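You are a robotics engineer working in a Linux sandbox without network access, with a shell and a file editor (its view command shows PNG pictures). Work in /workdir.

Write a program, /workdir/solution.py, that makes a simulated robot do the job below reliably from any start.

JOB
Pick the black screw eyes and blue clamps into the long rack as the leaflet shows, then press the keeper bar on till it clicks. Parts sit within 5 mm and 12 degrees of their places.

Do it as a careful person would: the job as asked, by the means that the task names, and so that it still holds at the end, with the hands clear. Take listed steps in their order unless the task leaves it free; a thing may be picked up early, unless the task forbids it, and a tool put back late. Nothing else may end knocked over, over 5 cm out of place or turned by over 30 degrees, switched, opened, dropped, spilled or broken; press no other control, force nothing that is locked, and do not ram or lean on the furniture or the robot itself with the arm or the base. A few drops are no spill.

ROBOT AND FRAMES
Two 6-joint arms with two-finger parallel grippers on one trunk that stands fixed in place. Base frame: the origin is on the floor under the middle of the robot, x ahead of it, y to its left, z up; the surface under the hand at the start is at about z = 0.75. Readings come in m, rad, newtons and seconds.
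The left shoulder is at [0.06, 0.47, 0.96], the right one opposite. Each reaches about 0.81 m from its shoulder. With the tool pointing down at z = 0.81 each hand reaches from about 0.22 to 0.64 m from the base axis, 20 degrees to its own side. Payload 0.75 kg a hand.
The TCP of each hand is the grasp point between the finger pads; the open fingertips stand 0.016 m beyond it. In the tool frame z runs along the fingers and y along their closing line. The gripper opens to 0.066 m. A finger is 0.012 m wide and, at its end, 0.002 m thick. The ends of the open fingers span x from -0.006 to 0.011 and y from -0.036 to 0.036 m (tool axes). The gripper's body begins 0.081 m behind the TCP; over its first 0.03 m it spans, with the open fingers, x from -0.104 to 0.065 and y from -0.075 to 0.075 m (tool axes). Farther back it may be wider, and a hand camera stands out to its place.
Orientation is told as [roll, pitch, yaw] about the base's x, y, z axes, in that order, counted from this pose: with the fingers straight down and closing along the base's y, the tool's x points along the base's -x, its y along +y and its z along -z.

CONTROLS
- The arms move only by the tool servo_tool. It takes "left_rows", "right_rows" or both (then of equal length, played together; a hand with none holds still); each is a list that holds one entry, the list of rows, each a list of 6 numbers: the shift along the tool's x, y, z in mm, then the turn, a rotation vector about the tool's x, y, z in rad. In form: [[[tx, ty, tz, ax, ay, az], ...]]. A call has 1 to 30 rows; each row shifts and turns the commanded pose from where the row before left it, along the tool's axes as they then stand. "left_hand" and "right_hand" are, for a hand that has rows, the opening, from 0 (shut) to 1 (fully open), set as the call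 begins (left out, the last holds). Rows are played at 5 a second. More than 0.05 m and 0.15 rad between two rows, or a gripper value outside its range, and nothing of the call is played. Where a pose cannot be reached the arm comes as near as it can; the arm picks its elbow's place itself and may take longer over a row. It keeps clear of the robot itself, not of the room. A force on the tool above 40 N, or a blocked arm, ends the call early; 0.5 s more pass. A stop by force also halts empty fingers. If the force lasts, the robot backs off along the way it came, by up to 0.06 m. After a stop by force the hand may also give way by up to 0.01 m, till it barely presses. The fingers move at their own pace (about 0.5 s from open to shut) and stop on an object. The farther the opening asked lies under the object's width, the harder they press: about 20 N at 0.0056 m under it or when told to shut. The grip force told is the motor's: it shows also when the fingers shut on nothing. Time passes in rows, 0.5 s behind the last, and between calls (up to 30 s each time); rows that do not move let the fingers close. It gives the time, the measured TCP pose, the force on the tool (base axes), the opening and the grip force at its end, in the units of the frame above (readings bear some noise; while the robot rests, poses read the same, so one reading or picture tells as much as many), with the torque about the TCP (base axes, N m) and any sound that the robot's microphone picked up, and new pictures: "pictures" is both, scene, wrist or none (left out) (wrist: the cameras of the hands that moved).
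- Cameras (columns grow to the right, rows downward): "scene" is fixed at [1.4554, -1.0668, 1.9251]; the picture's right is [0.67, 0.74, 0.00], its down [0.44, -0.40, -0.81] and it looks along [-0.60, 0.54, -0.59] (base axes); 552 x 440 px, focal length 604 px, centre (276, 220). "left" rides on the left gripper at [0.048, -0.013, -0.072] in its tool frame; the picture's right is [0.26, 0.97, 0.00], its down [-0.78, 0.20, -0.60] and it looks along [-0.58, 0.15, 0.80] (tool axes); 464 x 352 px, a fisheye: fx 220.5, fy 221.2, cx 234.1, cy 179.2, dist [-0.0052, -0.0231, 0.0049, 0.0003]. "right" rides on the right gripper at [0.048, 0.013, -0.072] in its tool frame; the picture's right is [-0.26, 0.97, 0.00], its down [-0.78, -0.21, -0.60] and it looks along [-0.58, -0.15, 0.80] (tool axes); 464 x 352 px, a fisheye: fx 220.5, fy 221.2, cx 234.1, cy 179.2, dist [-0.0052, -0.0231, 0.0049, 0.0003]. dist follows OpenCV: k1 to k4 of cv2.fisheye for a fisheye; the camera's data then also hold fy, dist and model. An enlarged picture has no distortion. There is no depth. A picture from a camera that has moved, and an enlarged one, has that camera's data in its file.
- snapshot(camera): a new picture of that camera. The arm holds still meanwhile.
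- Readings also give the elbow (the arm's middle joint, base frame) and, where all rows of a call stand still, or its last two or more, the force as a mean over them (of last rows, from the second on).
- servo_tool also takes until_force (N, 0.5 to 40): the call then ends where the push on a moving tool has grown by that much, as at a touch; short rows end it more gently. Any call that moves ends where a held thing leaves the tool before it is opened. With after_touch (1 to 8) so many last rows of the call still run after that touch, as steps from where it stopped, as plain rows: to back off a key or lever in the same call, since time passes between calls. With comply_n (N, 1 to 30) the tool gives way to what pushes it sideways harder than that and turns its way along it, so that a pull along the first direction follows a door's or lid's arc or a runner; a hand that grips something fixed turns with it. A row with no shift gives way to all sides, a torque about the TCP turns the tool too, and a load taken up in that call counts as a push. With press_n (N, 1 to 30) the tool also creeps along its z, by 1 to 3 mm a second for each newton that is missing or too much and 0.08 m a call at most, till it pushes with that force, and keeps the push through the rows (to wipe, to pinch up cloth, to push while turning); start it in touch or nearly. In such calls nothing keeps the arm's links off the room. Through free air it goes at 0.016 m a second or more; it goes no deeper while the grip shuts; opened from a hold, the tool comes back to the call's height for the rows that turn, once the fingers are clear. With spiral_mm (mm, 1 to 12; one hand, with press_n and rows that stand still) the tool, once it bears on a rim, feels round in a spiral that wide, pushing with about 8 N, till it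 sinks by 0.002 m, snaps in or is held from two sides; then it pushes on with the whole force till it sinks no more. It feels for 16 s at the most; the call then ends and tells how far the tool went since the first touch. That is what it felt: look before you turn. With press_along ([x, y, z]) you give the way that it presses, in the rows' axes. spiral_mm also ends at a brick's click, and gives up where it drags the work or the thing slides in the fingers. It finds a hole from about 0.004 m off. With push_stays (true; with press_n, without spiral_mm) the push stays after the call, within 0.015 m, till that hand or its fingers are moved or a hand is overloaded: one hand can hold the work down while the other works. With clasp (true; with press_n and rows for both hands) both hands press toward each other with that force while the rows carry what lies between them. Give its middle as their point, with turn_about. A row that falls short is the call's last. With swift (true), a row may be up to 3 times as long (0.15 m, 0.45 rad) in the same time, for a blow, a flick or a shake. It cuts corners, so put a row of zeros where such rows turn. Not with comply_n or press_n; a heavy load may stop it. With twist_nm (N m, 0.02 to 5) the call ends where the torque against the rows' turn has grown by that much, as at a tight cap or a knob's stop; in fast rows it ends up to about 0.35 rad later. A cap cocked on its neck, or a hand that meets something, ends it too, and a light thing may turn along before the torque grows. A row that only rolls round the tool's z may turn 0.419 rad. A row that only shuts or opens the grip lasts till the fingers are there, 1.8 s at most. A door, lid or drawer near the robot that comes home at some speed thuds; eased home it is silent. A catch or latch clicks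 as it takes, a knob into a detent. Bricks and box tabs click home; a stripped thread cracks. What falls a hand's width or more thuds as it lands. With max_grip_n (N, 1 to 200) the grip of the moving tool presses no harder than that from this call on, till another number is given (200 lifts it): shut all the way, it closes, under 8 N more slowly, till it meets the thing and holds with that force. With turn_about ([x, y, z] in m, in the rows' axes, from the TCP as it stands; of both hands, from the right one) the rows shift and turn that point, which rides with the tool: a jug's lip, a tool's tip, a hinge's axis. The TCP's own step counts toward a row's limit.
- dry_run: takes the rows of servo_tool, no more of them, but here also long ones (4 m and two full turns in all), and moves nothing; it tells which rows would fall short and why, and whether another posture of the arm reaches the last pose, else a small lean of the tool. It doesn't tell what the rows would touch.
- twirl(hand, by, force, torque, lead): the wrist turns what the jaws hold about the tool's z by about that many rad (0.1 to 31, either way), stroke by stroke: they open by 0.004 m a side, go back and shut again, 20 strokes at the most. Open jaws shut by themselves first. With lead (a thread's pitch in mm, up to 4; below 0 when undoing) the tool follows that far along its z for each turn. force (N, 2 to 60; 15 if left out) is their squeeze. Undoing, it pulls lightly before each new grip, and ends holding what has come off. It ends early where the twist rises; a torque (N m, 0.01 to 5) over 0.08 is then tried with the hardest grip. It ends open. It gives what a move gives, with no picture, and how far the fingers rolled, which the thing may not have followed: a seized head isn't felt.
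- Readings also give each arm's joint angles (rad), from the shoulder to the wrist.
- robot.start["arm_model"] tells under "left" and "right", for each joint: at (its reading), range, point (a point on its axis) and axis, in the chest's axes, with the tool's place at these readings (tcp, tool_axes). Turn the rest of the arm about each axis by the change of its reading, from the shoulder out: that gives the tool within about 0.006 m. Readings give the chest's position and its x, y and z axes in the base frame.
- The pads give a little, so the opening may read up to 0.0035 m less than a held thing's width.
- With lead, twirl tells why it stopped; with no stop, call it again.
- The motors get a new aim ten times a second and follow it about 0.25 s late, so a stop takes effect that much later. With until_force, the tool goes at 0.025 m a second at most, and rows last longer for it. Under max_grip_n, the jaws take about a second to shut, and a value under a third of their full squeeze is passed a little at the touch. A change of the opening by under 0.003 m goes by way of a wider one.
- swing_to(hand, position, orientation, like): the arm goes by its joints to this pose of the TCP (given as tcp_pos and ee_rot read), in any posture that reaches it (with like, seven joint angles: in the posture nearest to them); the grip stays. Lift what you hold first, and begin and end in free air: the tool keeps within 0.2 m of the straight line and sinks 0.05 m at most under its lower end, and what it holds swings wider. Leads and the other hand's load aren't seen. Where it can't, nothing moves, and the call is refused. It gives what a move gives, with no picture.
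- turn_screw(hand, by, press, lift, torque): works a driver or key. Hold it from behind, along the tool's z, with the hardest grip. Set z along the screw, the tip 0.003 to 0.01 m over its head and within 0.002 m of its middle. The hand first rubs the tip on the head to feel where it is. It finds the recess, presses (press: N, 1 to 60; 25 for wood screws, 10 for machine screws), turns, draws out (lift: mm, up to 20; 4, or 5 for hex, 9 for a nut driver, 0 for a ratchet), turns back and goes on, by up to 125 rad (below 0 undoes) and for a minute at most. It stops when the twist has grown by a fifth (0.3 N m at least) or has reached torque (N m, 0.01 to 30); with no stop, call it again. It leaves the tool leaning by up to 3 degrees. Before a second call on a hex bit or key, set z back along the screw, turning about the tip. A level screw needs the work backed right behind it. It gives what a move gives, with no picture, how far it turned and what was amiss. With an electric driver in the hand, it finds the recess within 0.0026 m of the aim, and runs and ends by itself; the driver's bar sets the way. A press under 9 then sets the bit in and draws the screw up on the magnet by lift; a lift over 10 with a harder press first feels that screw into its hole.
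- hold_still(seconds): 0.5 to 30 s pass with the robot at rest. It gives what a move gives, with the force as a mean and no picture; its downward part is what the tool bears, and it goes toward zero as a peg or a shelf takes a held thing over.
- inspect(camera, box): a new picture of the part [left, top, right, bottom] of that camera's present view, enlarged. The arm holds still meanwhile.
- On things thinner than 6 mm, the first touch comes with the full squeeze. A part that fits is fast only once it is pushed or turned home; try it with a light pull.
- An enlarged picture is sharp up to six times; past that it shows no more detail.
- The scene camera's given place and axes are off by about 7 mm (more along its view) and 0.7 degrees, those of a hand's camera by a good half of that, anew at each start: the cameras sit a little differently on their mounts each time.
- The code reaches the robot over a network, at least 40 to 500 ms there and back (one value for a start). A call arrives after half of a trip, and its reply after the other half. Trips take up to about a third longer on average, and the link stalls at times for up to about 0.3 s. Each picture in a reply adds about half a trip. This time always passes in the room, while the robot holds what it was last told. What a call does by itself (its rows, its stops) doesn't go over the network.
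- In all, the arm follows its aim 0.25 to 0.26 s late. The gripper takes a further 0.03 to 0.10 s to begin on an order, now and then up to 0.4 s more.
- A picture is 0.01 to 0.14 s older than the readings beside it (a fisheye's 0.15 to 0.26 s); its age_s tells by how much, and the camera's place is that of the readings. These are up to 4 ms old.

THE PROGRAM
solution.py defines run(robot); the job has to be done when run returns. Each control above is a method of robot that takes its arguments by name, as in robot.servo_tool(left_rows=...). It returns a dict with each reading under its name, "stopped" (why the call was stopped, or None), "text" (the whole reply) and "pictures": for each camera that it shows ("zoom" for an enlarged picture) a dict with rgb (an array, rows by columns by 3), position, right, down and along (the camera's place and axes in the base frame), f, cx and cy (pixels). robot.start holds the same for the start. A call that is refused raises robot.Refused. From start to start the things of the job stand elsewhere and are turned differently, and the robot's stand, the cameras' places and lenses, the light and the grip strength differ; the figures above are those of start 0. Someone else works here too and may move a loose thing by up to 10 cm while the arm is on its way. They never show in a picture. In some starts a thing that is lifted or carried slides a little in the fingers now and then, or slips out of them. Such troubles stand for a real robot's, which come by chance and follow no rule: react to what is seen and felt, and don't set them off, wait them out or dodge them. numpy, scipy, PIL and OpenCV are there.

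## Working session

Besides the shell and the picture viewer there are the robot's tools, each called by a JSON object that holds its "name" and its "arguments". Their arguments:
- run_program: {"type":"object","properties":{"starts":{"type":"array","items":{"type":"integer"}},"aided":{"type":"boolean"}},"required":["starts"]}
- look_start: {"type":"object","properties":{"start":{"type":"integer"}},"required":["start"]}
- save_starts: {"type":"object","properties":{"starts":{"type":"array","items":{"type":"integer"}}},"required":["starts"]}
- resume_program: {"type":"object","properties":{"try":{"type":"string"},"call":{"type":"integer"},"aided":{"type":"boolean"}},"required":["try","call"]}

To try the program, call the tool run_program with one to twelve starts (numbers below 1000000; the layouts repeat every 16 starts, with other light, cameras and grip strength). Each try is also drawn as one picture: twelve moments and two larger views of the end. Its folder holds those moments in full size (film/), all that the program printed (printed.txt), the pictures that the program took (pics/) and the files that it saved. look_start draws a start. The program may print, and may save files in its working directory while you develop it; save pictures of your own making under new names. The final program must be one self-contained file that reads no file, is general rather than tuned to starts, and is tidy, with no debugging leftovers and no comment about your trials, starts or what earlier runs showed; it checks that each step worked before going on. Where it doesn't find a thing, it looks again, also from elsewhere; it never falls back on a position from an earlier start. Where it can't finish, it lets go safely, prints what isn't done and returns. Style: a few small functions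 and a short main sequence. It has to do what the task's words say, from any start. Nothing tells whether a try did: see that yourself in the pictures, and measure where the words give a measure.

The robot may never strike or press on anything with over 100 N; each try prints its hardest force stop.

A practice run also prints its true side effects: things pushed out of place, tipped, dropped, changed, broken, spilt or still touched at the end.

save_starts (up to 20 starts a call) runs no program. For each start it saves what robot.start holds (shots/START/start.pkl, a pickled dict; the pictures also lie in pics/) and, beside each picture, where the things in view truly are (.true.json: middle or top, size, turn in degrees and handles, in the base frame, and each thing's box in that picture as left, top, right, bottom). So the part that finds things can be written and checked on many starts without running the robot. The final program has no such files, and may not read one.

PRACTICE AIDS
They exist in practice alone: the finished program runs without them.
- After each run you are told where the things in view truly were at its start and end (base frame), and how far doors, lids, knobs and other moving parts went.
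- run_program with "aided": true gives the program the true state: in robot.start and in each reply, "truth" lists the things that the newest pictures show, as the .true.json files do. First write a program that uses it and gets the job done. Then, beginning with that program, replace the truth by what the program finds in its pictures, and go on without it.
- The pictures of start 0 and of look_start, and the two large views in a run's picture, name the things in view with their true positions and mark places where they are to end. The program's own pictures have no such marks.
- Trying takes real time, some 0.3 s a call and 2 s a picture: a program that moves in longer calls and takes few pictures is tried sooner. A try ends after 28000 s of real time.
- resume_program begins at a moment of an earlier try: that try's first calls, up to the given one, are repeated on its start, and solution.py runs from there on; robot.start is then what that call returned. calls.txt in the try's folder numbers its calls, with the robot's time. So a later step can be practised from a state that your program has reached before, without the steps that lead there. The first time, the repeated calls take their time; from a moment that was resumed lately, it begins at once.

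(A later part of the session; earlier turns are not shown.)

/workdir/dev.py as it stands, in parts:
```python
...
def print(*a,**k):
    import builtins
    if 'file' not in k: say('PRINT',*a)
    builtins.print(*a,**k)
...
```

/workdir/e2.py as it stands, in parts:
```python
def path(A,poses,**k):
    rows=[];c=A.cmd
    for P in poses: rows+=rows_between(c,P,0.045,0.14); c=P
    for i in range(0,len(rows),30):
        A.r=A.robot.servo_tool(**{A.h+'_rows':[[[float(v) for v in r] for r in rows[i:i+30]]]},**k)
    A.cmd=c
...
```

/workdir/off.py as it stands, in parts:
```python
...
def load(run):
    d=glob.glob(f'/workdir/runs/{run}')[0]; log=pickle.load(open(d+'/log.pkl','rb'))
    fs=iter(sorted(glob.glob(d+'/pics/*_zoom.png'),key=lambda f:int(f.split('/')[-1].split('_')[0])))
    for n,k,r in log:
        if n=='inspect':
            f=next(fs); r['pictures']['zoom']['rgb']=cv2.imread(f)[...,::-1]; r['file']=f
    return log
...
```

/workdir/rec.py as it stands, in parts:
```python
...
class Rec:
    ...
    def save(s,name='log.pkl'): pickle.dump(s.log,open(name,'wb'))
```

{"name": "run_program", "arguments": {"starts": [304,305,306,307,308,309,310,311,312,313,314,315]}}

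```text
start 304: the program ran to its end; ended at 580 s after 339 calls; force stops 0; side effects: none; picture: runs/046_start304/film.png
truly, at the start (base frame, m): peg rack middle [0.377, 0.132, 0.789], turned -91.0 degrees; black screw eye middle [0.321, 0.417, 0.764], turned 160.0 degrees; black screw eye middle [0.235, 0.326, 0.764], turned 9.0 degrees; black screw eye middle [0.292, 0.032, 0.764], turned 91.0 degrees; blue spring clamp middle [0.262, -0.141, 0.767], turned 89.0 degrees; blue spring clamp middle [0.233, 0.138, 0.767], turned 0.0 degrees; blue spring clamp middle [0.408, -0.124, 0.767], turned -45.0 degrees; keeper bar middle [0.412, 0.051, 0.775], turned -91.0 degrees; clamp lever middle [0.278, -0.14, 0.767], turned to -0.0 degrees (shut 0.0, open 27.0); test pad middle [0.329, 0.133, 0.755], turned -91.0 degrees; clamp lever middle [0.397, -0.135, 0.767], turned to -0.0 degrees (shut 0.0, open 27.0); clamp tray middle [0.512, 0.36, 0.766], turned -90.0 degrees; clamp lever middle [0.234, 0.122, 0.767], turned to -0.0 degrees (shut 0.0, open 27.0); eye tray middle [0.512, 0.515, 0.766], turned -90.0 degrees; spring clamp middle [0.647, -0.009, 0.796], turned 60.0 degrees
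truly, at the end (base frame, m): peg rack middle [0.374, 0.128, 0.789], turned -90.0 degrees; black screw eye middle [0.376, 0.263, 0.778], turned 180.0 degrees; black screw eye middle [0.378, 0.169, 0.778], turned 179.0 degrees; black screw eye middle [0.376, 0.216, 0.778], turned -180.0 degrees; blue spring clamp middle [0.357, 0.006, 0.773], turned 0.0 degrees; blue spring clamp middle [0.356, 0.115, 0.773], turned -1.0 degrees; blue spring clamp middle [0.357, 0.062, 0.773], turned 0.0 degrees; keeper bar middle [0.401, 0.216, 0.815], turned -90.0 degrees; rack leaflet middle [0.323, -0.424, 0.883], turned -86.0 degrees
truly, parts that move: clamp lever turns from 0 (shut) to 27 (open) degrees: -0 at the start, -0 to -0 on the way, -0 at the end; clamp lever turns from 0 (shut) to 27 (open) degrees: -0 at the start, -0 to -0 on the way, -0 at the end; clamp lever turns from 0 (shut) to 27 (open) degrees: -0 at the start, -0 to -0 on the way, -0 at the end; clamp lever turns from 0 (shut) to 27 (open) degrees: -0 at the start, -0 to -0 on the way, -0 at the end; clamp lever turns from 0 (shut) to 27 (open) degrees: -0 at the start, -0 to -0 on the way, -0 at the end; clamp lever turns from 0 (shut) to 27 (open) degrees: -0 at the start, -0 to -0 on the way, -0 at the end; clamp lever turns from 0 (shut) to 27 (open) degrees: -0 at the start, -0 to -0 on the way, -0 at the end; clamp lever turns from 0 (shut) to 27 (open) degrees: -0 at the start, -0 to -0 on the way, -0 at the end
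The rack is filled and the keeper bar is on.

start 305: the program ran to its end; ended at 690 s after 389 calls; force stops 0; side effects: none; picture: runs/046_start305/film.png
truly, at the start (base frame, m): peg rack middle [0.481, 0.014, 0.789], turned -91.0 degrees; black screw eye middle [0.484, 0.326, 0.759], turned -94.0 degrees; black screw eye middle [0.403, 0.321, 0.76], turned 107.0 degrees; black screw eye middle [0.398, 0.155, 0.764], turned 91.0 degrees; blue spring clamp middle [0.32, -0.165, 0.767], turned 142.0 degrees; blue spring clamp middle [0.35, 0.003, 0.767], turned 72.0 degrees; blue spring clamp middle [0.444, -0.214, 0.767], turned -67.0 degrees; keeper bar middle [0.515, -0.067, 0.775], turned -91.0 degrees; clamp lever middle [0.365, -0.001, 0.767], turned to -0.0 degrees (shut 0.0, open 27.0); clamp lever middle [0.329, -0.152, 0.767], turned to -0.0 degrees (shut 0.0, open 27.0); test pad middle [0.433, 0.015, 0.755], turned -91.0 degrees; clamp lever middle [0.43, -0.221, 0.767], turned to -0.0 degrees (shut 0.0, open 27.0); clamp tray middle [0.612, 0.26, 0.766], turned -90.0 degrees
truly, at the end (base frame, m): peg rack middle [0.479, 0.015, 0.789], turned -91.0 degrees; black screw eye middle [0.485, 0.149, 0.778], turned 178.0 degrees; black screw eye middle [0.482, 0.103, 0.778], turned 178.0 degrees; black screw eye middle [0.48, 0.056, 0.778], turned 179.0 degrees; blue spring clamp middle [0.461, -0.053, 0.773], turned -1.0 degrees; blue spring clamp middle [0.459, -0.107, 0.773], turned 0.0 degrees; blue spring clamp middle [0.462, 0.002, 0.773], turned 0.0 degrees; keeper bar middle [0.506, 0.102, 0.815], turned -91.0 degrees; rack leaflet middle [0.441, -0.535, 0.883], turned -88.0 degrees
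truly, parts that move: clamp lever turns from 0 (shut) to 27 (open) degrees: -0 at the start, -0 to -0 on the way, -0 at the end; clamp lever turns from 0 (shut) to 27 (open) degrees: -0 at the start, -0 to -0 on the way, -0 at the end; clamp lever turns from 0 (shut) to 27 (open) degrees: -0 at the start, -0 to -0 on the way, -0 at the end; clamp lever turns from 0 (shut) to 27 (open) degrees: -0 at the start, -0 to -0 on the way, -0 at the end; clamp lever turns from 0 (shut) to 27 (open) degrees: -0 at the start, -0 to -0 on the way, -0 at the end; clamp lever turns from 0 (shut) to 27 (open) degrees: -0 at the start, -0 to -0 on the way, -0 at the end; clamp lever turns from 0 (shut) to 27 (open) degrees: -0 at the start, -0 to -0 on the way, -0 at the end; clamp lever turns from 0 (shut) to 27 (open) degrees: -0 at the start, -0 to -0 on the way, -0 at the end
The rack is filled and the keeper bar is on.

start 306: the program ran to its end; ended at 875 s after 442 calls; force stops 0; side effects: none; picture: runs/046_start306/film.png
truly, at the start (base frame, m): peg rack middle [0.488, 0.03, 0.789], turned -90.0 degrees; black screw eye middle [0.496, 0.362, 0.753], turned -5.0 degrees; black screw eye middle [0.333, 0.153, 0.766], turned -24.0 degrees; black screw eye middle [0.375, -0.237, 0.764], turned 15.0 degrees; blue spring clamp middle [0.474, -0.24, 0.767], turned -102.0 degrees; blue spring clamp middle [0.32, -0.058, 0.764], turned -150.0 degrees; blue spring clamp middle [0.533, -0.224, 0.767], turned 67.0 degrees; keeper bar middle [0.524, -0.05, 0.775], turned -90.0 degrees; clamp lever middle [0.459, -0.238, 0.767], turned to -0.0 degrees (shut 0.0, open 27.0); clamp lever middle [0.312, -0.045, 0.762], turned to -0.0 degrees (shut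 0.0, open 27.0); clamp lever middle [0.548, -0.23, 0.767], turned to -0.0 degrees (shut 0.0, open 27.0); test pad middle [0.44, 0.03, 0.755], turned -90.0 degrees; rack leaflet middle [0.45, -0.512, 0.883], turned -92.0 degrees
truly, at the end (base frame, m): peg rack middle [0.485, 0.031, 0.789], turned -89.0 degrees; black screw eye middle [0.487, 0.119, 0.778], turned 179.0 degrees; black screw eye middle [0.485, 0.072, 0.778], turned -180.0 degrees; black screw eye middle [0.483, 0.166, 0.778], turned 180.0 degrees; blue spring clamp middle [0.468, -0.038, 0.773], turned 1.0 degrees; blue spring clamp middle [0.467, 0.018, 0.773], turned 1.0 degrees; blue spring clamp middle [0.468, -0.092, 0.773], turned 0.0 degrees; keeper bar middle [0.51, 0.119, 0.815], turned 91.0 degrees; rack leaflet middle [0.45, -0.512, 0.883], turned -92.0 degrees
truly, parts that move: clamp lever turns from 0 (shut) to 27 (open) degrees: -0 at the start, -0 to -0 on the way, -0 at the end; clamp lever turns from 0 (shut) to 27 (open) degrees: -0 at the start, -0 to -0 on the way, -0 at the end; clamp lever turns from 0 (shut) to 27 (open) degrees: -0 at the start, -0 to -0 on the way, -0 at the end; clamp lever turns from 0 (shut) to 27 (open) degrees: -0 at the start, -0 to -0 on the way, -0 at the end; clamp lever turns from 0 (shut) to 27 (open) degrees: -0 at the start, -0 to -0 on the way, -0 at the end; clamp lever turns from 0 (shut) to 27 (open) degrees: -0 at the start, -0 to -0 on the way, -0 at the end; clamp lever turns from 0 (shut) to 27 (open) degrees: -0 at the start, -0 to -0 on the way, -0 at the end; clamp lever turns from 0 (shut) to 27 (open) degrees: -0 at the start, -0 to -0 on the way, -0 at the end
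The rack is filled and the keeper bar is on.

start 307: the program ran to its end; ended at 600 s after 368 calls; force stops 0; side effects: none; picture: runs/046_start307/film.png
truly, at the start (base frame, m): peg rack middle [0.388, 0.13, 0.789], turned -90.0 degrees; black screw eye middle [0.327, 0.477, 0.753], turned 49.0 degrees; black screw eye middle [0.3, 0.339, 0.764], turned -174.0 degrees; black screw eye middle [0.229, 0.017, 0.764], turned 51.0 degrees; blue spring clamp middle [0.236, 0.168, 0.767], turned 169.0 degrees; blue spring clamp middle [0.207, 0.109, 0.752], turned 73.0 degrees; blue spring clamp middle [0.313, -0.106, 0.767], turned 30.0 degrees; keeper bar middle [0.425, 0.05, 0.775], turned -90.0 degrees; clamp lever middle [0.322, -0.12, 0.767], turned to -0.0 degrees (shut 0.0, open 27.0); clamp tray middle [0.512, 0.36, 0.766], turned -90.0 degrees; eye tray middle [0.512, 0.515, 0.766], turned -90.0 degrees; test pad middle [0.34, 0.13, 0.755], turned -90.0 degrees; clamp lever middle [0.209, 0.114, 0.767], turned to -0.0 degrees (shut 0.0, open 27.0); clamp lever middle [0.238, 0.183, 0.767], turned to -0.0 degrees (shut 0.0, open 27.0); spring clamp middle [0.647, -0.01, 0.796], turned 60.0 degrees; screw eye middle [0.646, -0.117, 0.793], turned -75.0 degrees
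truly, at the end (base frame, m): peg rack middle [0.387, 0.13, 0.789], turned -90.0 degrees; black screw eye middle [0.391, 0.265, 0.778], turned 178.0 degrees; black screw eye middle [0.389, 0.218, 0.778], turned 179.0 degrees; black screw eye middle [0.392, 0.17, 0.778], turned 180.0 degrees; blue spring clamp middle [0.37, 0.117, 0.773], turned -1.0 degrees; blue spring clamp middle [0.37, 0.008, 0.773], turned 1.0 degrees; blue spring clamp middle [0.371, 0.062, 0.773], turned -1.0 degrees; keeper bar middle [0.414, 0.218, 0.815], turned -90.0 degrees; rack leaflet middle [0.332, -0.433, 0.883], turned -95.0 degrees
truly, parts that move: clamp lever turns from 0 (shut) to 27 (open) degrees: -0 at the start, -0 to -0 on the way, -0 at the end; clamp lever turns from 0 (shut) to 27 (open) degrees: -0 at the start, -0 to -0 on the way, -0 at the end; clamp lever turns from 0 (shut) to 27 (open) degrees: -0 at the start, -0 to -0 on the way, -0 at the end; clamp lever turns from 0 (shut) to 27 (open) degrees: -0 at the start, -0 to -0 on the way, -0 at the end; clamp lever turns from 0 (shut) to 27 (open) degrees: -0 at the start, -0 to -0 on the way, -0 at the end; clamp lever turns from 0 (shut) to 27 (open) degrees: -0 at the start, -0 to -0 on the way, -0 at the end; clamp lever turns from 0 (shut) to 27 (open) degrees: -0 at the start, -0 to -0 on the way, -0 at the end; clamp lever turns from 0 (shut) to 27 (open) degrees: -0 at the start, -0 to -0 on the way, -0 at the end
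The rack is filled and the keeper bar is on.

start 308: the program ran to its end; ended at 586 s after 328 calls; force stops 0; side effects: none; picture: runs/046_start308/film.png
truly, at the start (base frame, m): peg rack middle [0.438, 0.08, 0.789], turned -90.0 degrees; black screw eye middle [0.26, 0.114, 0.753], turned -86.0 degrees; black screw eye middle [0.306, 0.209, 0.764], turned 31.0 degrees; black screw eye middle [0.283, -0.1, 0.764], turned 74.0 degrees; blue spring clamp middle [0.519, -0.114, 0.756], turned -101.0 degrees; blue spring clamp middle [0.334, 0.283, 0.767], turned -162.0 degrees; blue spring clamp middle [0.295, -0.188, 0.767], turned 47.0 degrees; keeper bar middle [0.474, 0.0, 0.775], turned -90.0 degrees; clamp lever middle [0.308, -0.198, 0.767], turned to -0.0 degrees (shut 0.0, open 27.0); test pad middle [0.39, 0.08, 0.755], turned -90.0 degrees; clamp lever middle [0.329, 0.298, 0.767], turned to -0.0 degrees (shut 0.0, open 27.0); clamp lever middle [0.505, -0.113, 0.763], turned to -0.0 degrees (shut 0.0, open 27.0); rack leaflet middle [0.372, -0.46, 0.883], turned -85.0 degrees; clamp tray middle [0.562, 0.31, 0.766], turned -90.0 degrees; screw eye middle [0.696, -0.167, 0.793], turned -75.0 degrees; spring clamp middle [0.698, -0.06, 0.796], turned 60.0 degrees
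truly, at the end (base frame, m): peg rack middle [0.438, 0.08, 0.789], turned -90.0 degrees; black screw eye middle [0.44, 0.12, 0.778], turned 179.0 degrees; black screw eye middle [0.437, 0.216, 0.778], turned 180.0 degrees; black screw eye middle [0.438, 0.168, 0.778], turned 179.0 degrees; blue spring clamp middle [0.42, 0.013, 0.773], turned 0.0 degrees; blue spring clamp middle [0.421, 0.067, 0.773], turned 0.0 degrees; blue spring clamp middle [0.42, -0.043, 0.773], turned 0.0 degrees; keeper bar middle [0.464, 0.168, 0.815], turned -90.0 degrees; rack leaflet middle [0.372, -0.46, 0.883], turned -85.0 degrees
truly, parts that move: clamp lever turns from 0 (shut) to 27 (open) degrees: -0 at the start, -0 to -0 on the way, -0 at the end; clamp lever turns from 0 (shut) to 27 (open) degrees: -0 at the start, -0 to -0 on the way, -0 at the end; clamp lever turns from 0 (shut) to 27 (open) degrees: -0 at the start, -0 to -0 on the way, -0 at the end; clamp lever turns from 0 (shut) to 27 (open) degrees: -0 at the start, -0 to -0 on the way, -0 at the end; clamp lever turns from 0 (shut) to 27 (open) degrees: -0 at the start, -0 to -0 on the way, -0 at the end; clamp lever turns from 0 (shut) to 27 (open) degrees: -0 at the start, -0 to -0 on the way, -0 at the end; clamp lever turns from 0 (shut) to 27 (open) degrees: -0 at the start, -0 to -0 on the way, -0 at the end; clamp lever turns from 0 (shut) to 27 (open) degrees: -0 at the start, -0 to -0 on the way, -0 at the end
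The rack is filled and the keeper bar is on.

start 309: the program ran to its end; ended at 526 s after 315 calls; force stops 0; side effects: none; picture: runs/046_start309/film.png
truly, at the start (base frame, m): peg rack middle [0.427, 0.17, 0.789], turned -88.0 degrees; black screw eye middle [0.31, 0.431, 0.764], turned 106.0 degrees; black screw eye middle [0.301, 0.307, 0.764], turned -67.0 degrees; black screw eye middle [0.282, 0.059, 0.764], turned -47.0 degrees; blue spring clamp middle [0.412, -0.031, 0.767], turned 22.0 degrees; blue spring clamp middle [0.292, -0.043, 0.767], turned 5.0 degrees; blue spring clamp middle [0.343, -0.098, 0.767], turned 150.0 degrees; keeper bar middle [0.465, 0.091, 0.775], turned -88.0 degrees; clamp lever middle [0.35, -0.083, 0.767], turned to -0.0 degrees (shut 0.0, open 27.0); clamp lever middle [0.294, -0.059, 0.767], turned to -0.0 degrees (shut 0.0, open 27.0); clamp lever middle [0.418, -0.045, 0.767], turned to -0.0 degrees (shut 0.0, open 27.0); test pad middle [0.379, 0.169, 0.755], turned -88.0 degrees; clamp tray middle [0.562, 0.41, 0.766], turned -90.0 degrees; eye tray middle [0.562, 0.565, 0.766], turned -90.0 degrees; rack leaflet middle [0.373, -0.385, 0.883], turned -91.0 degrees; screw eye middle [0.696, -0.067, 0.793], turned -75.0 degrees
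truly, at the end (base frame, m): peg rack middle [0.425, 0.171, 0.789], turned -88.0 degrees; black screw eye middle [0.423, 0.306, 0.778], turned -179.0 degrees; black screw eye middle [0.423, 0.259, 0.778], turned -179.0 degrees; black screw eye middle [0.426, 0.212, 0.778], turned -179.0 degrees; blue spring clamp middle [0.408, 0.158, 0.773], turned 2.0 degrees; blue spring clamp middle [0.409, 0.103, 0.773], turned 3.0 degrees; blue spring clamp middle [0.412, 0.049, 0.773], turned 2.0 degrees; keeper bar middle [0.447, 0.26, 0.815], turned -88.0 degrees; rack leaflet middle [0.373, -0.385, 0.883], turned -91.0 degrees
truly, parts that move: clamp lever turns from 0 (shut) to 27 (open) degrees: -0 at the start, -0 to -0 on the way, -0 at the end; clamp lever turns from 0 (shut) to 27 (open) degrees: -0 at the start, -0 to -0 on the way, -0 at the end; clamp lever turns from 0 (shut) to 27 (open) degrees: -0 at the start, -0 to -0 on the way, -0 at the end; clamp lever turns from 0 (shut) to 27 (open) degrees: -0 at the start, -0 to -0 on the way, -0 at the end; clamp lever turns from 0 (shut) to 27 (open) degrees: -0 at the start, -0 to -0 on the way, -0 at the end; clamp lever turns from 0 (shut) to 27 (open) degrees: -0 at the start, -0 to -0 on the way, -0 at the end; clamp lever turns from 0 (shut) to 27 (open) degrees: -0 at the start, -0 to -0 on the way, -0 at the end; clamp lever turns from 0 (shut) to 27 (open) degrees: -0 at the start, -0 to -0 on the way, -0 at the end
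The rack is filled and the keeper bar is on.

start 310: the program ran to its end; ended at 1142 s after 639 calls; force stops 0; side effects: none; picture: runs/046_start310/film.png
truly, at the start (base frame, m): peg rack middle [0.488, 0.03, 0.789], turned -90.0 degrees; black screw eye middle [0.481, 0.258, 0.764], turned -15.0 degrees; black screw eye middle [0.33, 0.217, 0.764], turned 22.0 degrees; black screw eye middle [0.333, -0.091, 0.765], turned 27.0 degrees; blue spring clamp middle [0.35, 0.011, 0.767], turned 15.0 degrees; blue spring clamp middle [0.44, 0.39, 0.756], turned 41.0 degrees; blue spring clamp middle [0.513, -0.22, 0.767], turned 119.0 degrees; keeper bar middle [0.525, -0.05, 0.775], turned -90.0 degrees; clamp lever middle [0.355, -0.004, 0.767], turned to -0.0 degrees (shut 0.0, open 27.0); test pad middle [0.44, 0.03, 0.755], turned -90.0 degrees; clamp lever middle [0.527, -0.211, 0.767], turned to -0.0 degrees (shut 0.0, open 27.0); clamp lever middle [0.451, 0.379, 0.756], turned to -0.0 degrees (shut 0.0, open 27.0); clamp tray middle [0.612, 0.26, 0.766], turned -90.0 degrees; rack leaflet middle [0.446, -0.495, 0.883], turned -92.0 degrees; eye tray middle [0.612, 0.415, 0.766], turned -90.0 degrees
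truly, at the end (base frame, m): peg rack middle [0.488, 0.03, 0.789], turned -90.0 degrees; black screw eye middle [0.489, 0.164, 0.778], turned 179.0 degrees; black screw eye middle [0.49, 0.116, 0.778], turned 179.0 degrees; black screw eye middle [0.489, 0.07, 0.778], turned 179.0 degrees; blue spring clamp middle [0.471, -0.037, 0.773], turned 0.0 degrees; blue spring clamp middle [0.471, 0.017, 0.773], turned 0.0 degrees; blue spring clamp middle [0.472, -0.092, 0.773], turned 1.0 degrees; keeper bar middle [0.514, 0.118, 0.815], turned -90.0 degrees; rack leaflet middle [0.446, -0.495, 0.883], turned -92.0 degrees
truly, parts that move: clamp lever turns from 0 (shut) to 27 (open) degrees: -0 at the start, -0 to -0 on the way, -0 at the end; clamp lever turns from 0 (shut) to 27 (open) degrees: -0 at the start, -0 to -0 on the way, -0 at the end; clamp lever turns from 0 (shut) to 27 (open) degrees: -0 at the start, -0 to -0 on the way, -0 at the end; clamp lever turns from 0 (shut) to 27 (open) degrees: -0 at the start, -0 to -0 on the way, -0 at the end; clamp lever turns from 0 (shut) to 27 (open) degrees: -0 at the start, -0 to -0 on the way, -0 at the end; clamp lever turns from 0 (shut) to 27 (open) degrees: -0 at the start, -0 to -0 on the way, -0 at the end; clamp lever turns from 0 (shut) to 27 (open) degrees: -0 at the start, -0 to -0 on the way, -0 at the end; clamp lever turns from 0 (shut) to 27 (open) degrees: -0 at the start, -0 to -0 on the way, -0 at the end
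Setback: the fingers do not hold the blue clamp.
Setback: the fingers do not hold the blue clamp.
Setback: a keeper bar has moved.
The rack is filled and the keeper bar is on.

start 311: the program ran to its end; ended at 758 s after 413 calls; force stops 0; side effects: none; picture: runs/046_start311/film.png
truly, at the start (base frame, m): peg rack middle [0.448, -0.074, 0.789], turned -87.0 degrees; black screw eye middle [0.384, 0.273, 0.759], turned 155.0 degrees; black screw eye middle [0.295, 0.161, 0.764], turned -100.0 degrees; black screw eye middle [0.332, -0.089, 0.764], turned 75.0 degrees; blue spring clamp middle [0.342, -0.289, 0.767], turned -79.0 degrees; blue spring clamp middle [0.268, 0.047, 0.768], turned -96.0 degrees; blue spring clamp middle [0.275, -0.138, 0.764], turned -79.0 degrees; keeper bar middle [0.523, -0.133, 0.758], turned -93.0 degrees; test pad middle [0.39, -0.02, 0.755], turned -90.0 degrees; clamp lever middle [0.269, 0.05, 0.752], turned to -0.0 degrees (shut 0.0, open 27.0); clamp lever middle [0.262, -0.14, 0.756], turned to -0.0 degrees (shut 0.0, open 27.0); clamp lever middle [0.327, -0.293, 0.767], turned to -0.0 degrees (shut 0.0, open 27.0); clamp tray middle [0.562, 0.21, 0.766], turned -90.0 degrees; rack leaflet middle [0.399, -0.563, 0.883], turned -92.0 degrees; eye tray middle [0.562, 0.365, 0.766], turned -90.0 degrees; screw eye middle [0.696, -0.267, 0.793], turned -74.0 degrees
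truly, at the end (base frame, m): peg rack middle [0.449, -0.075, 0.789], turned -87.0 degrees; black screw eye middle [0.445, 0.014, 0.778], turned -178.0 degrees; black screw eye middle [0.443, 0.061, 0.778], turned -178.0 degrees; black screw eye middle [0.448, -0.034, 0.778], turned -178.0 degrees; blue spring clamp middle [0.436, -0.197, 0.773], turned 3.0 degrees; blue spring clamp middle [0.434, -0.143, 0.773], turned 2.0 degrees; blue spring clamp middle [0.432, -0.09, 0.773], turned 4.0 degrees; keeper bar middle [0.471, 0.015, 0.815], turned 93.0 degrees; rack leaflet middle [0.399, -0.563, 0.883], turned -92.0 degrees; clamp lever middle [0.437, -0.213, 0.773], turned to -0.0 degrees (shut 0.0, open 27.0); clamp lever middle [0.435, -0.159, 0.773], turned to -0.0 degrees (shut 0.0, open 27.0)
truly, parts that move: clamp lever turns from 0 (shut) to 27 (open) degrees: -0 at the start, -0 to -0 on the way, -0 at the end; clamp lever turns from 0 (shut) to 27 (open) degrees: -0 at the start, -0 to -0 on the way, -0 at the end; clamp lever turns from 0 (shut) to 27 (open) degrees: -0 at the start, -0 to -0 on the way, -0 at the end; clamp lever turns from 0 (shut) to 27 (open) degrees: -0 at the start, -0 to -0 on the way, -0 at the end; clamp lever turns from 0 (shut) to 27 (open) degrees: -0 at the start, -0 to -0 on the way, -0 at the end; clamp lever turns from 0 (shut) to 27 (open) degrees: -0 at the start, -0 to -0 on the way, -0 at the end; clamp lever turns from 0 (shut) to 27 (open) degrees: -0 at the start, -0 to -0 on the way, -0 at the end; clamp lever turns from 0 (shut) to 27 (open) degrees: -0 at the start, -0 to -0 on the way, -0 at the end
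The rack is filled and the keeper bar is on.

start 312: the program ran to its end; ended at 596 s after 366 calls; force stops 0; side effects: none; picture: runs/046_start312/film.png
truly, at the start (base frame, m): peg rack middle [0.438, 0.18, 0.789], turned -90.0 degrees; black screw eye middle [0.441, 0.449, 0.764], turned 52.0 degrees; black screw eye middle [0.309, 0.409, 0.764], turned -98.0 degrees; black screw eye middle [0.464, -0.095, 0.764], turned 170.0 degrees; blue spring clamp middle [0.31, 0.039, 0.767], turned -176.0 degrees; blue spring clamp middle [0.307, 0.193, 0.767], turned 34.0 degrees; blue spring clamp middle [0.358, -0.077, 0.767], turned -1.0 degrees; keeper bar middle [0.475, 0.1, 0.775], turned -90.0 degrees; clamp lever middle [0.308, 0.054, 0.767], turned to -0.0 degrees (shut 0.0, open 27.0); clamp lever middle [0.358, -0.093, 0.767], turned to -0.0 degrees (shut 0.0, open 27.0); clamp lever middle [0.316, 0.18, 0.767], turned to -0.0 degrees (shut 0.0, open 27.0); test pad middle [0.39, 0.18, 0.755], turned -90.0 degrees; clamp tray middle [0.562, 0.41, 0.766], turned -90.0 degrees; screw eye middle [0.696, -0.067, 0.793], turned -75.0 degrees; eye tray middle [0.562, 0.565, 0.766], turned -90.0 degrees; spring clamp middle [0.697, 0.04, 0.796], turned 60.0 degrees
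truly, at the end (base frame, m): peg rack middle [0.435, 0.181, 0.789], turned -90.0 degrees; black screw eye middle [0.436, 0.269, 0.778], turned 179.0 degrees; black screw eye middle [0.436, 0.223, 0.778], turned 180.0 degrees; black screw eye middle [0.436, 0.317, 0.778], turned -180.0 degrees; blue spring clamp middle [0.417, 0.169, 0.773], turned 0.0 degrees; blue spring clamp middle [0.418, 0.113, 0.773], turned 0.0 degrees; blue spring clamp middle [0.419, 0.059, 0.773], turned 1.0 degrees; keeper bar middle [0.46, 0.269, 0.815], turned -89.0 degrees; rack leaflet middle [0.381, -0.387, 0.883], turned -92.0 degrees
truly, parts that move: clamp lever turns from 0 (shut) to 27 (open) degrees: -0 at the start, -0 to -0 on the way, -0 at the end; clamp lever turns from 0 (shut) to 27 (open) degrees: -0 at the start, -0 to -0 on the way, -0 at the end; clamp lever turns from 0 (shut) to 27 (open) degrees: -0 at the start, -0 to -0 on the way, -0 at the end; clamp lever turns from 0 (shut) to 27 (open) degrees: -0 at the start, -0 to -0 on the way, -0 at the end; clamp lever turns from 0 (shut) to 27 (open) degrees: -0 at the start, -0 to -0 on the way, -0 at the end; clamp lever turns from 0 (shut) to 27 (open) degrees: -0 at the start, -0 to -0 on the way, -0 at the end; clamp lever turns from 0 (shut) to 27 (open) degrees: -0 at the start, -0 to -0 on the way, -0 at the end; clamp lever turns from 0 (shut) to 27 (open) degrees: -0 at the start, -0 to -0 on the way, -0 at the end
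The rack is filled and the keeper bar is on.

start 313: the program ran to its end; ended at 543 s after 347 calls; force stops 0; side effects: none; picture: runs/046_start313/film.png
truly, at the start (base frame, m): peg rack middle [0.438, 0.13, 0.789], turned -90.0 degrees; black screw eye middle [0.332, 0.256, 0.764], turned 141.0 degrees; black screw eye middle [0.377, 0.474, 0.753], turned 6.0 degrees; black screw eye middle [0.307, 0.086, 0.764], turned -47.0 degrees; blue spring clamp middle [0.417, -0.12, 0.767], turned -171.0 degrees; blue spring clamp middle [0.329, -0.092, 0.767], turned -90.0 degrees; blue spring clamp middle [0.487, -0.086, 0.767], turned -28.0 degrees; keeper bar middle [0.475, 0.05, 0.775], turned -90.0 degrees; clamp lever middle [0.313, -0.093, 0.767], turned to -0.0 degrees (shut 0.0, open 27.0); clamp lever middle [0.414, -0.105, 0.767], turned to -0.0 degrees (shut 0.0, open 27.0); clamp tray middle [0.562, 0.36, 0.766], turned -90.0 degrees; clamp lever middle [0.481, -0.101, 0.767], turned to -0.0 degrees (shut 0.0, open 27.0); test pad middle [0.39, 0.13, 0.755], turned -90.0 degrees; eye tray middle [0.562, 0.515, 0.766], turned -90.0 degrees; rack leaflet middle [0.4, -0.419, 0.883], turned -94.0 degrees; screw eye middle [0.696, -0.116, 0.793], turned -74.0 degrees
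truly, at the end (base frame, m): peg rack middle [0.434, 0.131, 0.789], turned -90.0 degrees; black screw eye middle [0.435, 0.22, 0.778], turned 179.0 degrees; black screw eye middle [0.436, 0.267, 0.778], turned 179.0 degrees; black screw eye middle [0.436, 0.173, 0.778], turned 180.0 degrees; blue spring clamp middle [0.417, 0.064, 0.773], turned 1.0 degrees; blue spring clamp middle [0.418, 0.01, 0.773], turned 2.0 degrees; blue spring clamp middle [0.418, 0.118, 0.773], turned 0.0 degrees; keeper bar middle [0.459, 0.219, 0.815], turned -90.0 degrees; rack leaflet middle [0.4, -0.419, 0.883], turned -94.0 degrees
truly, parts that move: clamp lever turns from 0 (shut) to 27 (open) degrees: -0 at the start, -0 to -0 on the way, -0 at the end; clamp lever turns from 0 (shut) to 27 (open) degrees: -0 at the start, -0 to -0 on the way, -0 at the end; clamp lever turns from 0 (shut) to 27 (open) degrees: -0 at the start, -0 to -0 on the way, -0 at the end; clamp lever turns from 0 (shut) to 27 (open) degrees: -0 at the start, -0 to -0 on the way, -0 at the end; clamp lever turns from 0 (shut) to 27 (open) degrees: -0 at the start, -0 to -0 on the way, -0 at the end; clamp lever turns from 0 (shut) to 27 (open) degrees: -0 at the start, -0 to -0 on the way, -0 at the end; clamp lever turns from 0 (shut) to 27 (open) degrees: -0 at the start, -0 to -0 on the way, -0 at the end; clamp lever turns from 0 (shut) to 27 (open) degrees: -0 at the start, -0 to -0 on the way, -0 at the end
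The rack is filled and the keeper bar is on.

start 314: the program ran to its end; ended at 540 s after 333 calls; force stops 0; side effects: none; picture: runs/046_start314/film.png
truly, at the start (base frame, m): peg rack middle [0.388, 0.08, 0.789], turned -90.0 degrees; black screw eye middle [0.381, 0.308, 0.764], turned -15.0 degrees; black screw eye middle [0.297, 0.29, 0.764], turned 99.0 degrees; black screw eye middle [0.21, -0.09, 0.753], turned 81.0 degrees; blue spring clamp middle [0.225, 0.036, 0.756], turned -82.0 degrees; blue spring clamp middle [0.264, 0.146, 0.767], turned -89.0 degrees; blue spring clamp middle [0.296, 0.06, 0.767], turned -105.0 degrees; keeper bar middle [0.425, 0.0, 0.775], turned -90.0 degrees; clamp lever middle [0.281, 0.064, 0.767], turned to -0.0 degrees (shut 0.0, open 27.0); test pad middle [0.34, 0.08, 0.755], turned -90.0 degrees; clamp lever middle [0.209, 0.033, 0.756], turned to -0.0 degrees (shut 0.0, open 27.0); clamp lever middle [0.249, 0.145, 0.767], turned to -0.0 degrees (shut 0.0, open 27.0); clamp tray middle [0.512, 0.31, 0.766], turned -90.0 degrees; spring clamp middle [0.647, -0.06, 0.796], turned 60.0 degrees; eye tray middle [0.512, 0.465, 0.766], turned -90.0 degrees; clamp lever middle [0.662, -0.067, 0.796], turned to -0.0 degrees (shut 0.0, open 27.0)
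truly, at the end (base frame, m): peg rack middle [0.387, 0.08, 0.789], turned -90.0 degrees; black screw eye middle [0.387, 0.215, 0.778], turned 179.0 degrees; black screw eye middle [0.387, 0.169, 0.778], turned 180.0 degrees; black screw eye middle [0.388, 0.121, 0.778], turned 179.0 degrees; blue spring clamp middle [0.369, 0.011, 0.773], turned 0.0 degrees; blue spring clamp middle [0.371, 0.066, 0.773], turned 0.0 degrees; blue spring clamp middle [0.371, -0.041, 0.773], turned 0.0 degrees; keeper bar middle [0.413, 0.168, 0.815], turned -90.0 degrees; rack leaflet middle [0.328, -0.478, 0.883], turned -90.0 degrees
truly, parts that move: clamp lever turns from 0 (shut) to 27 (open) degrees: -0 at the start, -0 to -0 on the way, -0 at the end; clamp lever turns from 0 (shut) to 27 (open) degrees: -0 at the start, -0 to -0 on the way, -0 at the end; clamp lever turns from 0 (shut) to 27 (open) degrees: -0 at the start, -0 to -0 on the way, -0 at the end; clamp lever turns from 0 (shut) to 27 (open) degrees: -0 at the start, -0 to -0 on the way, -0 at the end; clamp lever turns from 0 (shut) to 27 (open) degrees: -0 at the start, -0 to -0 on the way, -0 at the end; clamp lever turns from 0 (shut) to 27 (open) degrees: -0 at the start, -0 to -0 on the way, -0 at the end; clamp lever turns from 0 (shut) to 27 (open) degrees: -0 at the start, -0 to -0 on the way, -0 at the end; clamp lever turns from 0 (shut) to 27 (open) degrees: -0 at the start, -0 to -0 on the way, -0 at the end
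The rack is filled and the keeper bar is on.

start 315: the program ran to its end; ended at 1160 s after 764 calls; force stops 0; side effects: none; picture: runs/046_start315/film.png
truly, at the start (base frame, m): peg rack middle [0.438, 0.08, 0.789], turned -90.0 degrees; black screw eye middle [0.431, 0.425, 0.753], turned -37.0 degrees; black screw eye middle [0.327, 0.223, 0.764], turned 41.0 degrees; black screw eye middle [0.268, -0.015, 0.758], turned 106.0 degrees; blue spring clamp middle [0.381, -0.167, 0.767], turned -69.0 degrees; blue spring clamp middle [0.254, 0.355, 0.756], turned 116.0 degrees; blue spring clamp middle [0.276, 0.115, 0.766], turned -153.0 degrees; keeper bar middle [0.475, 0.0, 0.775], turned -90.0 degrees; clamp lever middle [0.366, -0.174, 0.767], turned to -0.0 degrees (shut 0.0, open 27.0); test pad middle [0.39, 0.08, 0.755], turned -90.0 degrees; clamp lever middle [0.269, 0.129, 0.763], turned to -0.0 degrees (shut 0.0, open 27.0); clamp lever middle [0.267, 0.363, 0.763], turned to -0.0 degrees (shut 0.0, open 27.0); clamp tray middle [0.562, 0.31, 0.766], turned -90.0 degrees; rack leaflet middle [0.389, -0.457, 0.883], turned -88.0 degrees; screw eye middle [0.696, -0.167, 0.793], turned -75.0 degrees; spring clamp middle [0.697, -0.06, 0.796], turned 60.0 degrees
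truly, at the end (base frame, m): peg rack middle [0.439, 0.08, 0.789], turned -89.0 degrees; black screw eye middle [0.438, 0.216, 0.778], turned 179.0 degrees; black screw eye middle [0.439, 0.122, 0.778], turned 180.0 degrees; black screw eye middle [0.439, 0.168, 0.778], turned -180.0 degrees; blue spring clamp middle [0.424, -0.043, 0.773], turned 1.0 degrees; blue spring clamp middle [0.422, 0.012, 0.773], turned -1.0 degrees; blue spring clamp middle [0.421, 0.068, 0.773], turned 1.0 degrees; keeper bar middle [0.464, 0.168, 0.815], turned -90.0 degrees; rack leaflet middle [0.389, -0.457, 0.883], turned -88.0 degrees
truly, parts that move: clamp lever turns from 0 (shut) to 27 (open) degrees: -0 at the start, -0 to -0 on the way, -0 at the end; clamp lever turns from 0 (shut) to 27 (open) degrees: -0 at the start, -0 to -0 on the way, -0 at the end; clamp lever turns from 0 (shut) to 27 (open) degrees: -0 at the start, -0 to -0 on the way, -0 at the end; clamp lever turns from 0 (shut) to 27 (open) degrees: -0 at the start, -0 to -0 on the way, -0 at the end; clamp lever turns from 0 (shut) to 27 (open) degrees: -0 at the start, -0 to -0 on the way, -0 at the end; clamp lever turns from 0 (shut) to 27 (open) degrees: -0 at the start, -0 to -0 on the way, -0 at the end; clamp lever turns from 0 (shut) to 27 (open) degrees: -0 at the start, -0 to -0 on the way, -0 at the end; clamp lever turns from 0 (shut) to 27 (open) degrees: -0 at the start, -0 to -0 on the way, -0 at the end
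Setback: the black screw eye has swung round in the fingers.
Setback: the fingers do not hold the keeper bar.
Setback: a keeper bar has moved.
The rack is filled and the keeper bar is on.
```

{"name": "run_program", "arguments": {"starts": [316,317,318,319]}}

```text
start 316: the program ran to its end; ended at 667 s after 396 calls; force stops 0; side effects: none; picture: runs/047_start316/film.png
truly, at the start (base frame, m): peg rack middle [0.538, 0.13, 0.789], turned -90.0 degrees; black screw eye middle [0.414, 0.116, 0.764], turned -21.0 degrees; black screw eye middle [0.391, 0.301, 0.764], turned -98.0 degrees; black screw eye middle [0.488, -0.146, 0.764], turned -176.0 degrees; blue spring clamp middle [0.366, -0.098, 0.752], turned 103.0 degrees; blue spring clamp middle [0.395, 0.394, 0.767], turned 7.0 degrees; blue spring clamp middle [0.513, -0.085, 0.767], turned -100.0 degrees; keeper bar middle [0.575, 0.05, 0.775], turned -90.0 degrees; clamp lever middle [0.365, -0.093, 0.767], turned to -0.0 degrees (shut 0.0, open 27.0); clamp lever middle [0.398, 0.379, 0.767], turned to -0.0 degrees (shut 0.0, open 27.0); clamp lever middle [0.498, -0.083, 0.767], turned to -0.0 degrees (shut 0.0, open 27.0); test pad middle [0.49, 0.13, 0.755], turned -90.0 degrees
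truly, at the end (base frame, m): peg rack middle [0.537, 0.129, 0.789], turned -89.0 degrees; black screw eye middle [0.537, 0.17, 0.778], turned 179.0 degrees; black screw eye middle [0.536, 0.218, 0.778], turned -179.0 degrees; black screw eye middle [0.536, 0.264, 0.778], turned 180.0 degrees; blue spring clamp middle [0.522, 0.008, 0.773], turned 0.0 degrees; blue spring clamp middle [0.521, 0.116, 0.773], turned 1.0 degrees; blue spring clamp middle [0.52, 0.062, 0.773], turned 0.0 degrees; keeper bar middle [0.562, 0.217, 0.815], turned -89.0 degrees; rack leaflet middle [0.497, -0.423, 0.883], turned -99.0 degrees
truly, parts that move: clamp lever turns from 0 (shut) to 27 (open) degrees: -0 at the start, -0 to -0 on the way, -0 at the end; clamp lever turns from 0 (shut) to 27 (open) degrees: -0 at the start, -0 to -0 on the way, -0 at the end; clamp lever turns from 0 (shut) to 27 (open) degrees: -0 at the start, -0 to -0 on the way, -0 at the end; clamp lever turns from 0 (shut) to 27 (open) degrees: -0 at the start, -0 to -0 on the way, -0 at the end; clamp lever turns from 0 (shut) to 27 (open) degrees: -0 at the start, -0 to -0 on the way, -0 at the end; clamp lever turns from 0 (shut) to 27 (open) degrees: -0 at the start, -0 to -0 on the way, -0 at the end; clamp lever turns from 0 (shut) to 27 (open) degrees: -0 at the start, -0 to -0 on the way, -0 at the end; clamp lever turns from 0 (shut) to 27 (open) degrees: -0 at the start, -0 to -0 on the way, -0 at the end
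The rack is filled and the keeper bar is on.

start 317: the program ran to its end; ended at 619 s after 306 calls; force stops 0; side effects: none; picture: runs/047_start317/film.png
truly, at the start (base frame, m): peg rack middle [0.382, 0.028, 0.789], turned -89.0 degrees; black screw eye middle [0.295, 0.326, 0.76], turned 56.0 degrees; black screw eye middle [0.272, 0.227, 0.764], turned -10.0 degrees; black screw eye middle [0.275, -0.019, 0.764], turned 123.0 degrees; blue spring clamp middle [0.415, -0.194, 0.767], turned 100.0 degrees; blue spring clamp middle [0.377, 0.234, 0.767], turned 96.0 degrees; blue spring clamp middle [0.25, -0.137, 0.767], turned 113.0 degrees; keeper bar middle [0.419, -0.051, 0.775], turned -89.0 degrees; clamp lever middle [0.264, -0.13, 0.767], turned to -0.0 degrees (shut 0.0, open 27.0); clamp lever middle [0.43, -0.19, 0.767], turned to -0.0 degrees (shut 0.0, open 27.0); test pad middle [0.334, 0.027, 0.755], turned -89.0 degrees; clamp lever middle [0.392, 0.236, 0.767], turned to -0.0 degrees (shut 0.0, open 27.0); spring clamp middle [0.647, -0.109, 0.796], turned 60.0 degrees; screw eye middle [0.646, -0.216, 0.793], turned -74.0 degrees; clamp lever middle [0.662, -0.117, 0.796], turned to -0.0 degrees (shut 0.0, open 27.0); foam pad middle [0.685, -0.142, 0.77]
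truly, at the end (base frame, m): peg rack middle [0.383, 0.024, 0.789], turned -89.0 degrees; black screw eye middle [0.382, 0.159, 0.778], turned -177.0 degrees; black screw eye middle [0.384, 0.065, 0.778], turned 180.0 degrees; black screw eye middle [0.383, 0.113, 0.778], turned -178.0 degrees; blue spring clamp middle [0.367, -0.098, 0.773], turned 1.0 degrees; blue spring clamp middle [0.367, -0.043, 0.773], turned 1.0 degrees; blue spring clamp middle [0.366, 0.012, 0.773], turned 0.0 degrees; keeper bar middle [0.408, 0.112, 0.815], turned -89.0 degrees; rack leaflet middle [0.348, -0.527, 0.883], turned -96.0 degrees
truly, parts that move: clamp lever turns from 0 (shut) to 27 (open) degrees: -0 at the start, -0 to -0 on the way, -0 at the end; clamp lever turns from 0 (shut) to 27 (open) degrees: -0 at the start, -0 to -0 on the way, -0 at the end; clamp lever turns from 0 (shut) to 27 (open) degrees: -0 at the start, -0 to -0 on the way, -0 at the end; clamp lever turns from 0 (shut) to 27 (open) degrees: -0 at the start, -0 to -0 on the way, -0 at the end; clamp lever turns from 0 (shut) to 27 (open) degrees: -0 at the start, -0 to -0 on the way, -0 at the end; clamp lever turns from 0 (shut) to 27 (open) degrees: -0 at the start, -0 to -0 on the way, -0 at the end; clamp lever turns from 0 (shut) to 27 (open) degrees: -0 at the start, -0 to -0 on the way, -0 at the end; clamp lever turns from 0 (shut) to 27 (open) degrees: -0 at the start, -0 to -0 on the way, -0 at the end
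The rack is filled and the keeper bar is on.

start 318: the program ran to its end; ended at 763 s after 426 calls; force stops 0; side effects: none; picture: runs/047_start318/film.png
truly, at the start (base frame, m): peg rack middle [0.421, 0.005, 0.789], turned -89.0 degrees; black screw eye middle [0.339, 0.288, 0.763], turned -88.0 degrees; black screw eye middle [0.414, 0.281, 0.764], turned 109.0 degrees; black screw eye middle [0.319, -0.006, 0.764], turned 60.0 degrees; blue spring clamp middle [0.267, -0.175, 0.767], turned 88.0 degrees; blue spring clamp middle [0.273, 0.083, 0.767], turned -148.0 degrees; blue spring clamp middle [0.341, -0.228, 0.767], turned -47.0 degrees; keeper bar middle [0.459, -0.075, 0.775], turned -89.0 degrees; clamp lever middle [0.33, -0.24, 0.767], turned to -0.0 degrees (shut 0.0, open 27.0); clamp lever middle [0.283, -0.174, 0.767], turned to -0.0 degrees (shut 0.0, open 27.0); clamp lever middle [0.264, 0.096, 0.767], turned to -0.0 degrees (shut 0.0, open 27.0); test pad middle [0.373, 0.004, 0.755], turned -89.0 degrees; clamp tray middle [0.562, 0.21, 0.766], turned -90.0 degrees; spring clamp middle [0.697, -0.16, 0.796], turned 60.0 degrees; screw eye middle [0.696, -0.267, 0.793], turned -75.0 degrees; clamp lever middle [0.712, -0.167, 0.796], turned to -0.0 degrees (shut 0.0, open 27.0)
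truly, at the end (base frame, m): peg rack middle [0.42, 0.005, 0.789], turned -89.0 degrees; black screw eye middle [0.42, 0.14, 0.778], turned 180.0 degrees; black screw eye middle [0.42, 0.093, 0.778], turned 179.0 degrees; black screw eye middle [0.42, 0.047, 0.778], turned -179.0 degrees; blue spring clamp middle [0.402, -0.063, 0.773], turned 1.0 degrees; blue spring clamp middle [0.404, -0.009, 0.773], turned 0.0 degrees; blue spring clamp middle [0.406, -0.117, 0.773], turned 2.0 degrees; keeper bar middle [0.445, 0.093, 0.815], turned -89.0 degrees; rack leaflet middle [0.383, -0.575, 0.883], turned -85.0 degrees
truly, parts that move: clamp lever turns from 0 (shut) to 27 (open) degrees: -0 at the start, -0 to -0 on the way, -0 at the end; clamp lever turns from 0 (shut) to 27 (open) degrees: -0 at the start, -0 to -0 on the way, -0 at the end; clamp lever turns from 0 (shut) to 27 (open) degrees: -0 at the start, -0 to -0 on the way, -0 at the end; clamp lever turns from 0 (shut) to 27 (open) degrees: -0 at the start, -0 to -0 on the way, -0 at the end; clamp lever turns from 0 (shut) to 27 (open) degrees: -0 at the start, -0 to -0 on the way, -0 at the end; clamp lever turns from 0 (shut) to 27 (open) degrees: -0 at the start, -0 to -0 on the way, -0 at the end; clamp lever turns from 0 (shut) to 27 (open) degrees: -0 at the start, -0 to -0 on the way, -0 at the end; clamp lever turns from 0 (shut) to 27 (open) degrees: -0 at the start, -0 to -0 on the way, -0 at the end
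Setback: a keeper bar has moved.
The rack is filled and the keeper bar is on.

start 319: the program ran to its end; ended at 585 s after 351 calls; force stops 0; side effects: none; picture: runs/047_start319/film.png
truly, at the start (base frame, m): peg rack middle [0.388, 0.077, 0.789], turned -91.0 degrees; black screw eye middle [0.29, 0.302, 0.764], turned -170.0 degrees; black screw eye middle [0.277, 0.172, 0.764], turned -94.0 degrees; black screw eye middle [0.225, -0.074, 0.764], turned -113.0 degrees; blue spring clamp middle [0.302, -0.112, 0.767], turned -2.0 degrees; blue spring clamp middle [0.389, 0.291, 0.767], turned -1.0 degrees; blue spring clamp middle [0.246, -0.203, 0.767], turned 103.0 degrees; keeper bar middle [0.423, -0.05, 0.775], turned -90.0 degrees; clamp lever middle [0.302, -0.128, 0.767], turned to -0.0 degrees (shut 0.0, open 27.0); clamp lever middle [0.261, -0.198, 0.767], turned to -0.0 degrees (shut 0.0, open 27.0); clamp lever middle [0.389, 0.275, 0.767], turned to -0.0 degrees (shut 0.0, open 27.0); test pad middle [0.34, 0.03, 0.755], turned -90.0 degrees; clamp tray middle [0.512, 0.26, 0.766], turned -90.0 degrees; eye tray middle [0.512, 0.415, 0.766], turned -90.0 degrees
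truly, at the end (base frame, m): peg rack middle [0.387, 0.077, 0.789], turned -91.0 degrees; black screw eye middle [0.388, 0.166, 0.778], turned 179.0 degrees; black screw eye middle [0.39, 0.213, 0.778], turned 179.0 degrees; black screw eye middle [0.387, 0.119, 0.778], turned 179.0 degrees; blue spring clamp middle [0.369, 0.009, 0.773], turned 0.0 degrees; blue spring clamp middle [0.371, 0.064, 0.773], turned -1.0 degrees; blue spring clamp middle [0.369, -0.044, 0.773], turned 0.0 degrees; keeper bar middle [0.413, 0.165, 0.815], turned -90.0 degrees; rack leaflet middle [0.325, -0.491, 0.883], turned -89.0 degrees
truly, parts that move: clamp lever turns from 0 (shut) to 27 (open) degrees: -0 at the start, -0 to -0 on the way, -0 at the end; clamp lever turns from 0 (shut) to 27 (open) degrees: -0 at the start, -0 to -0 on the way, -0 at the end; clamp lever turns from 0 (shut) to 27 (open) degrees: -0 at the start, -0 to -0 on the way, -0 at the end; clamp lever turns from 0 (shut) to 27 (open) degrees: -0 at the start, -0 to -0 on the way, -0 at the end; clamp lever turns from 0 (shut) to 27 (open) degrees: -0 at the start, -0 to -0 on the way, -0 at the end; clamp lever turns from 0 (shut) to 27 (open) degrees: -0 at the start, -0 to -0 on the way, -0 at the end; clamp lever turns from 0 (shut) to 27 (open) degrees: -0 at the start, -0 to -0 on the way, -0 at the end; clamp lever turns from 0 (shut) to 27 (open) degrees: -0 at the start, -0 to -0 on the way, -0 at the end
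The rack is filled and the keeper bar is on.
```

```bash
cd /workdir && cat > an70.py <<'E'
"""Pictures taken just before a grip and while holding, around each renewed survey: python an70.py RUN..."""
import glob,os,re,sys,json
from PIL import Image, ImageDraw
rows=[]
for run in sys.argv[1:]:
    Z=sorted(glob.glob(f'runs/{run}/pics/*_zoom.png'))
    J=[json.load(open(f[:-3]+'json')) for f in Z]
    high=[j['position'][2]>1.09 for j in J]
    for i in range(45,len(Z)):
        if high[i] and not any(high[i-2:i]):
            nxt=next((k for k in range(i,len(Z)-1) if not high[k] and not high[k+1]),i)
            rows.append([(run,f) for f in Z[i-4:i]+Z[nxt:nxt+2]])
w=230;h=195
W=Image.new('RGB',(w*6,h*len(rows)))
for r,row in enumerate(rows):
    for c,(run,f) in enumerate(row):
        m=Image.open(f).convert('RGB'); m.thumbnail((w,h)); ImageDraw.Draw(m).text((3,3),run[-3:]+' '+os.path.basename(f)[:3]+(' after' if c>3 else '')); W.paste(m,(w*c,h*r))
W.save('tmp/a.png'); print(len(rows))
E
python an70.py 046_start310 046_start315; cmp solution.py bak/solution_046.py && cmp solution.py runs/046_start304/solution.py && echo "solution.py is the tested build"
```

```text
6
solution.py is the tested build
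```

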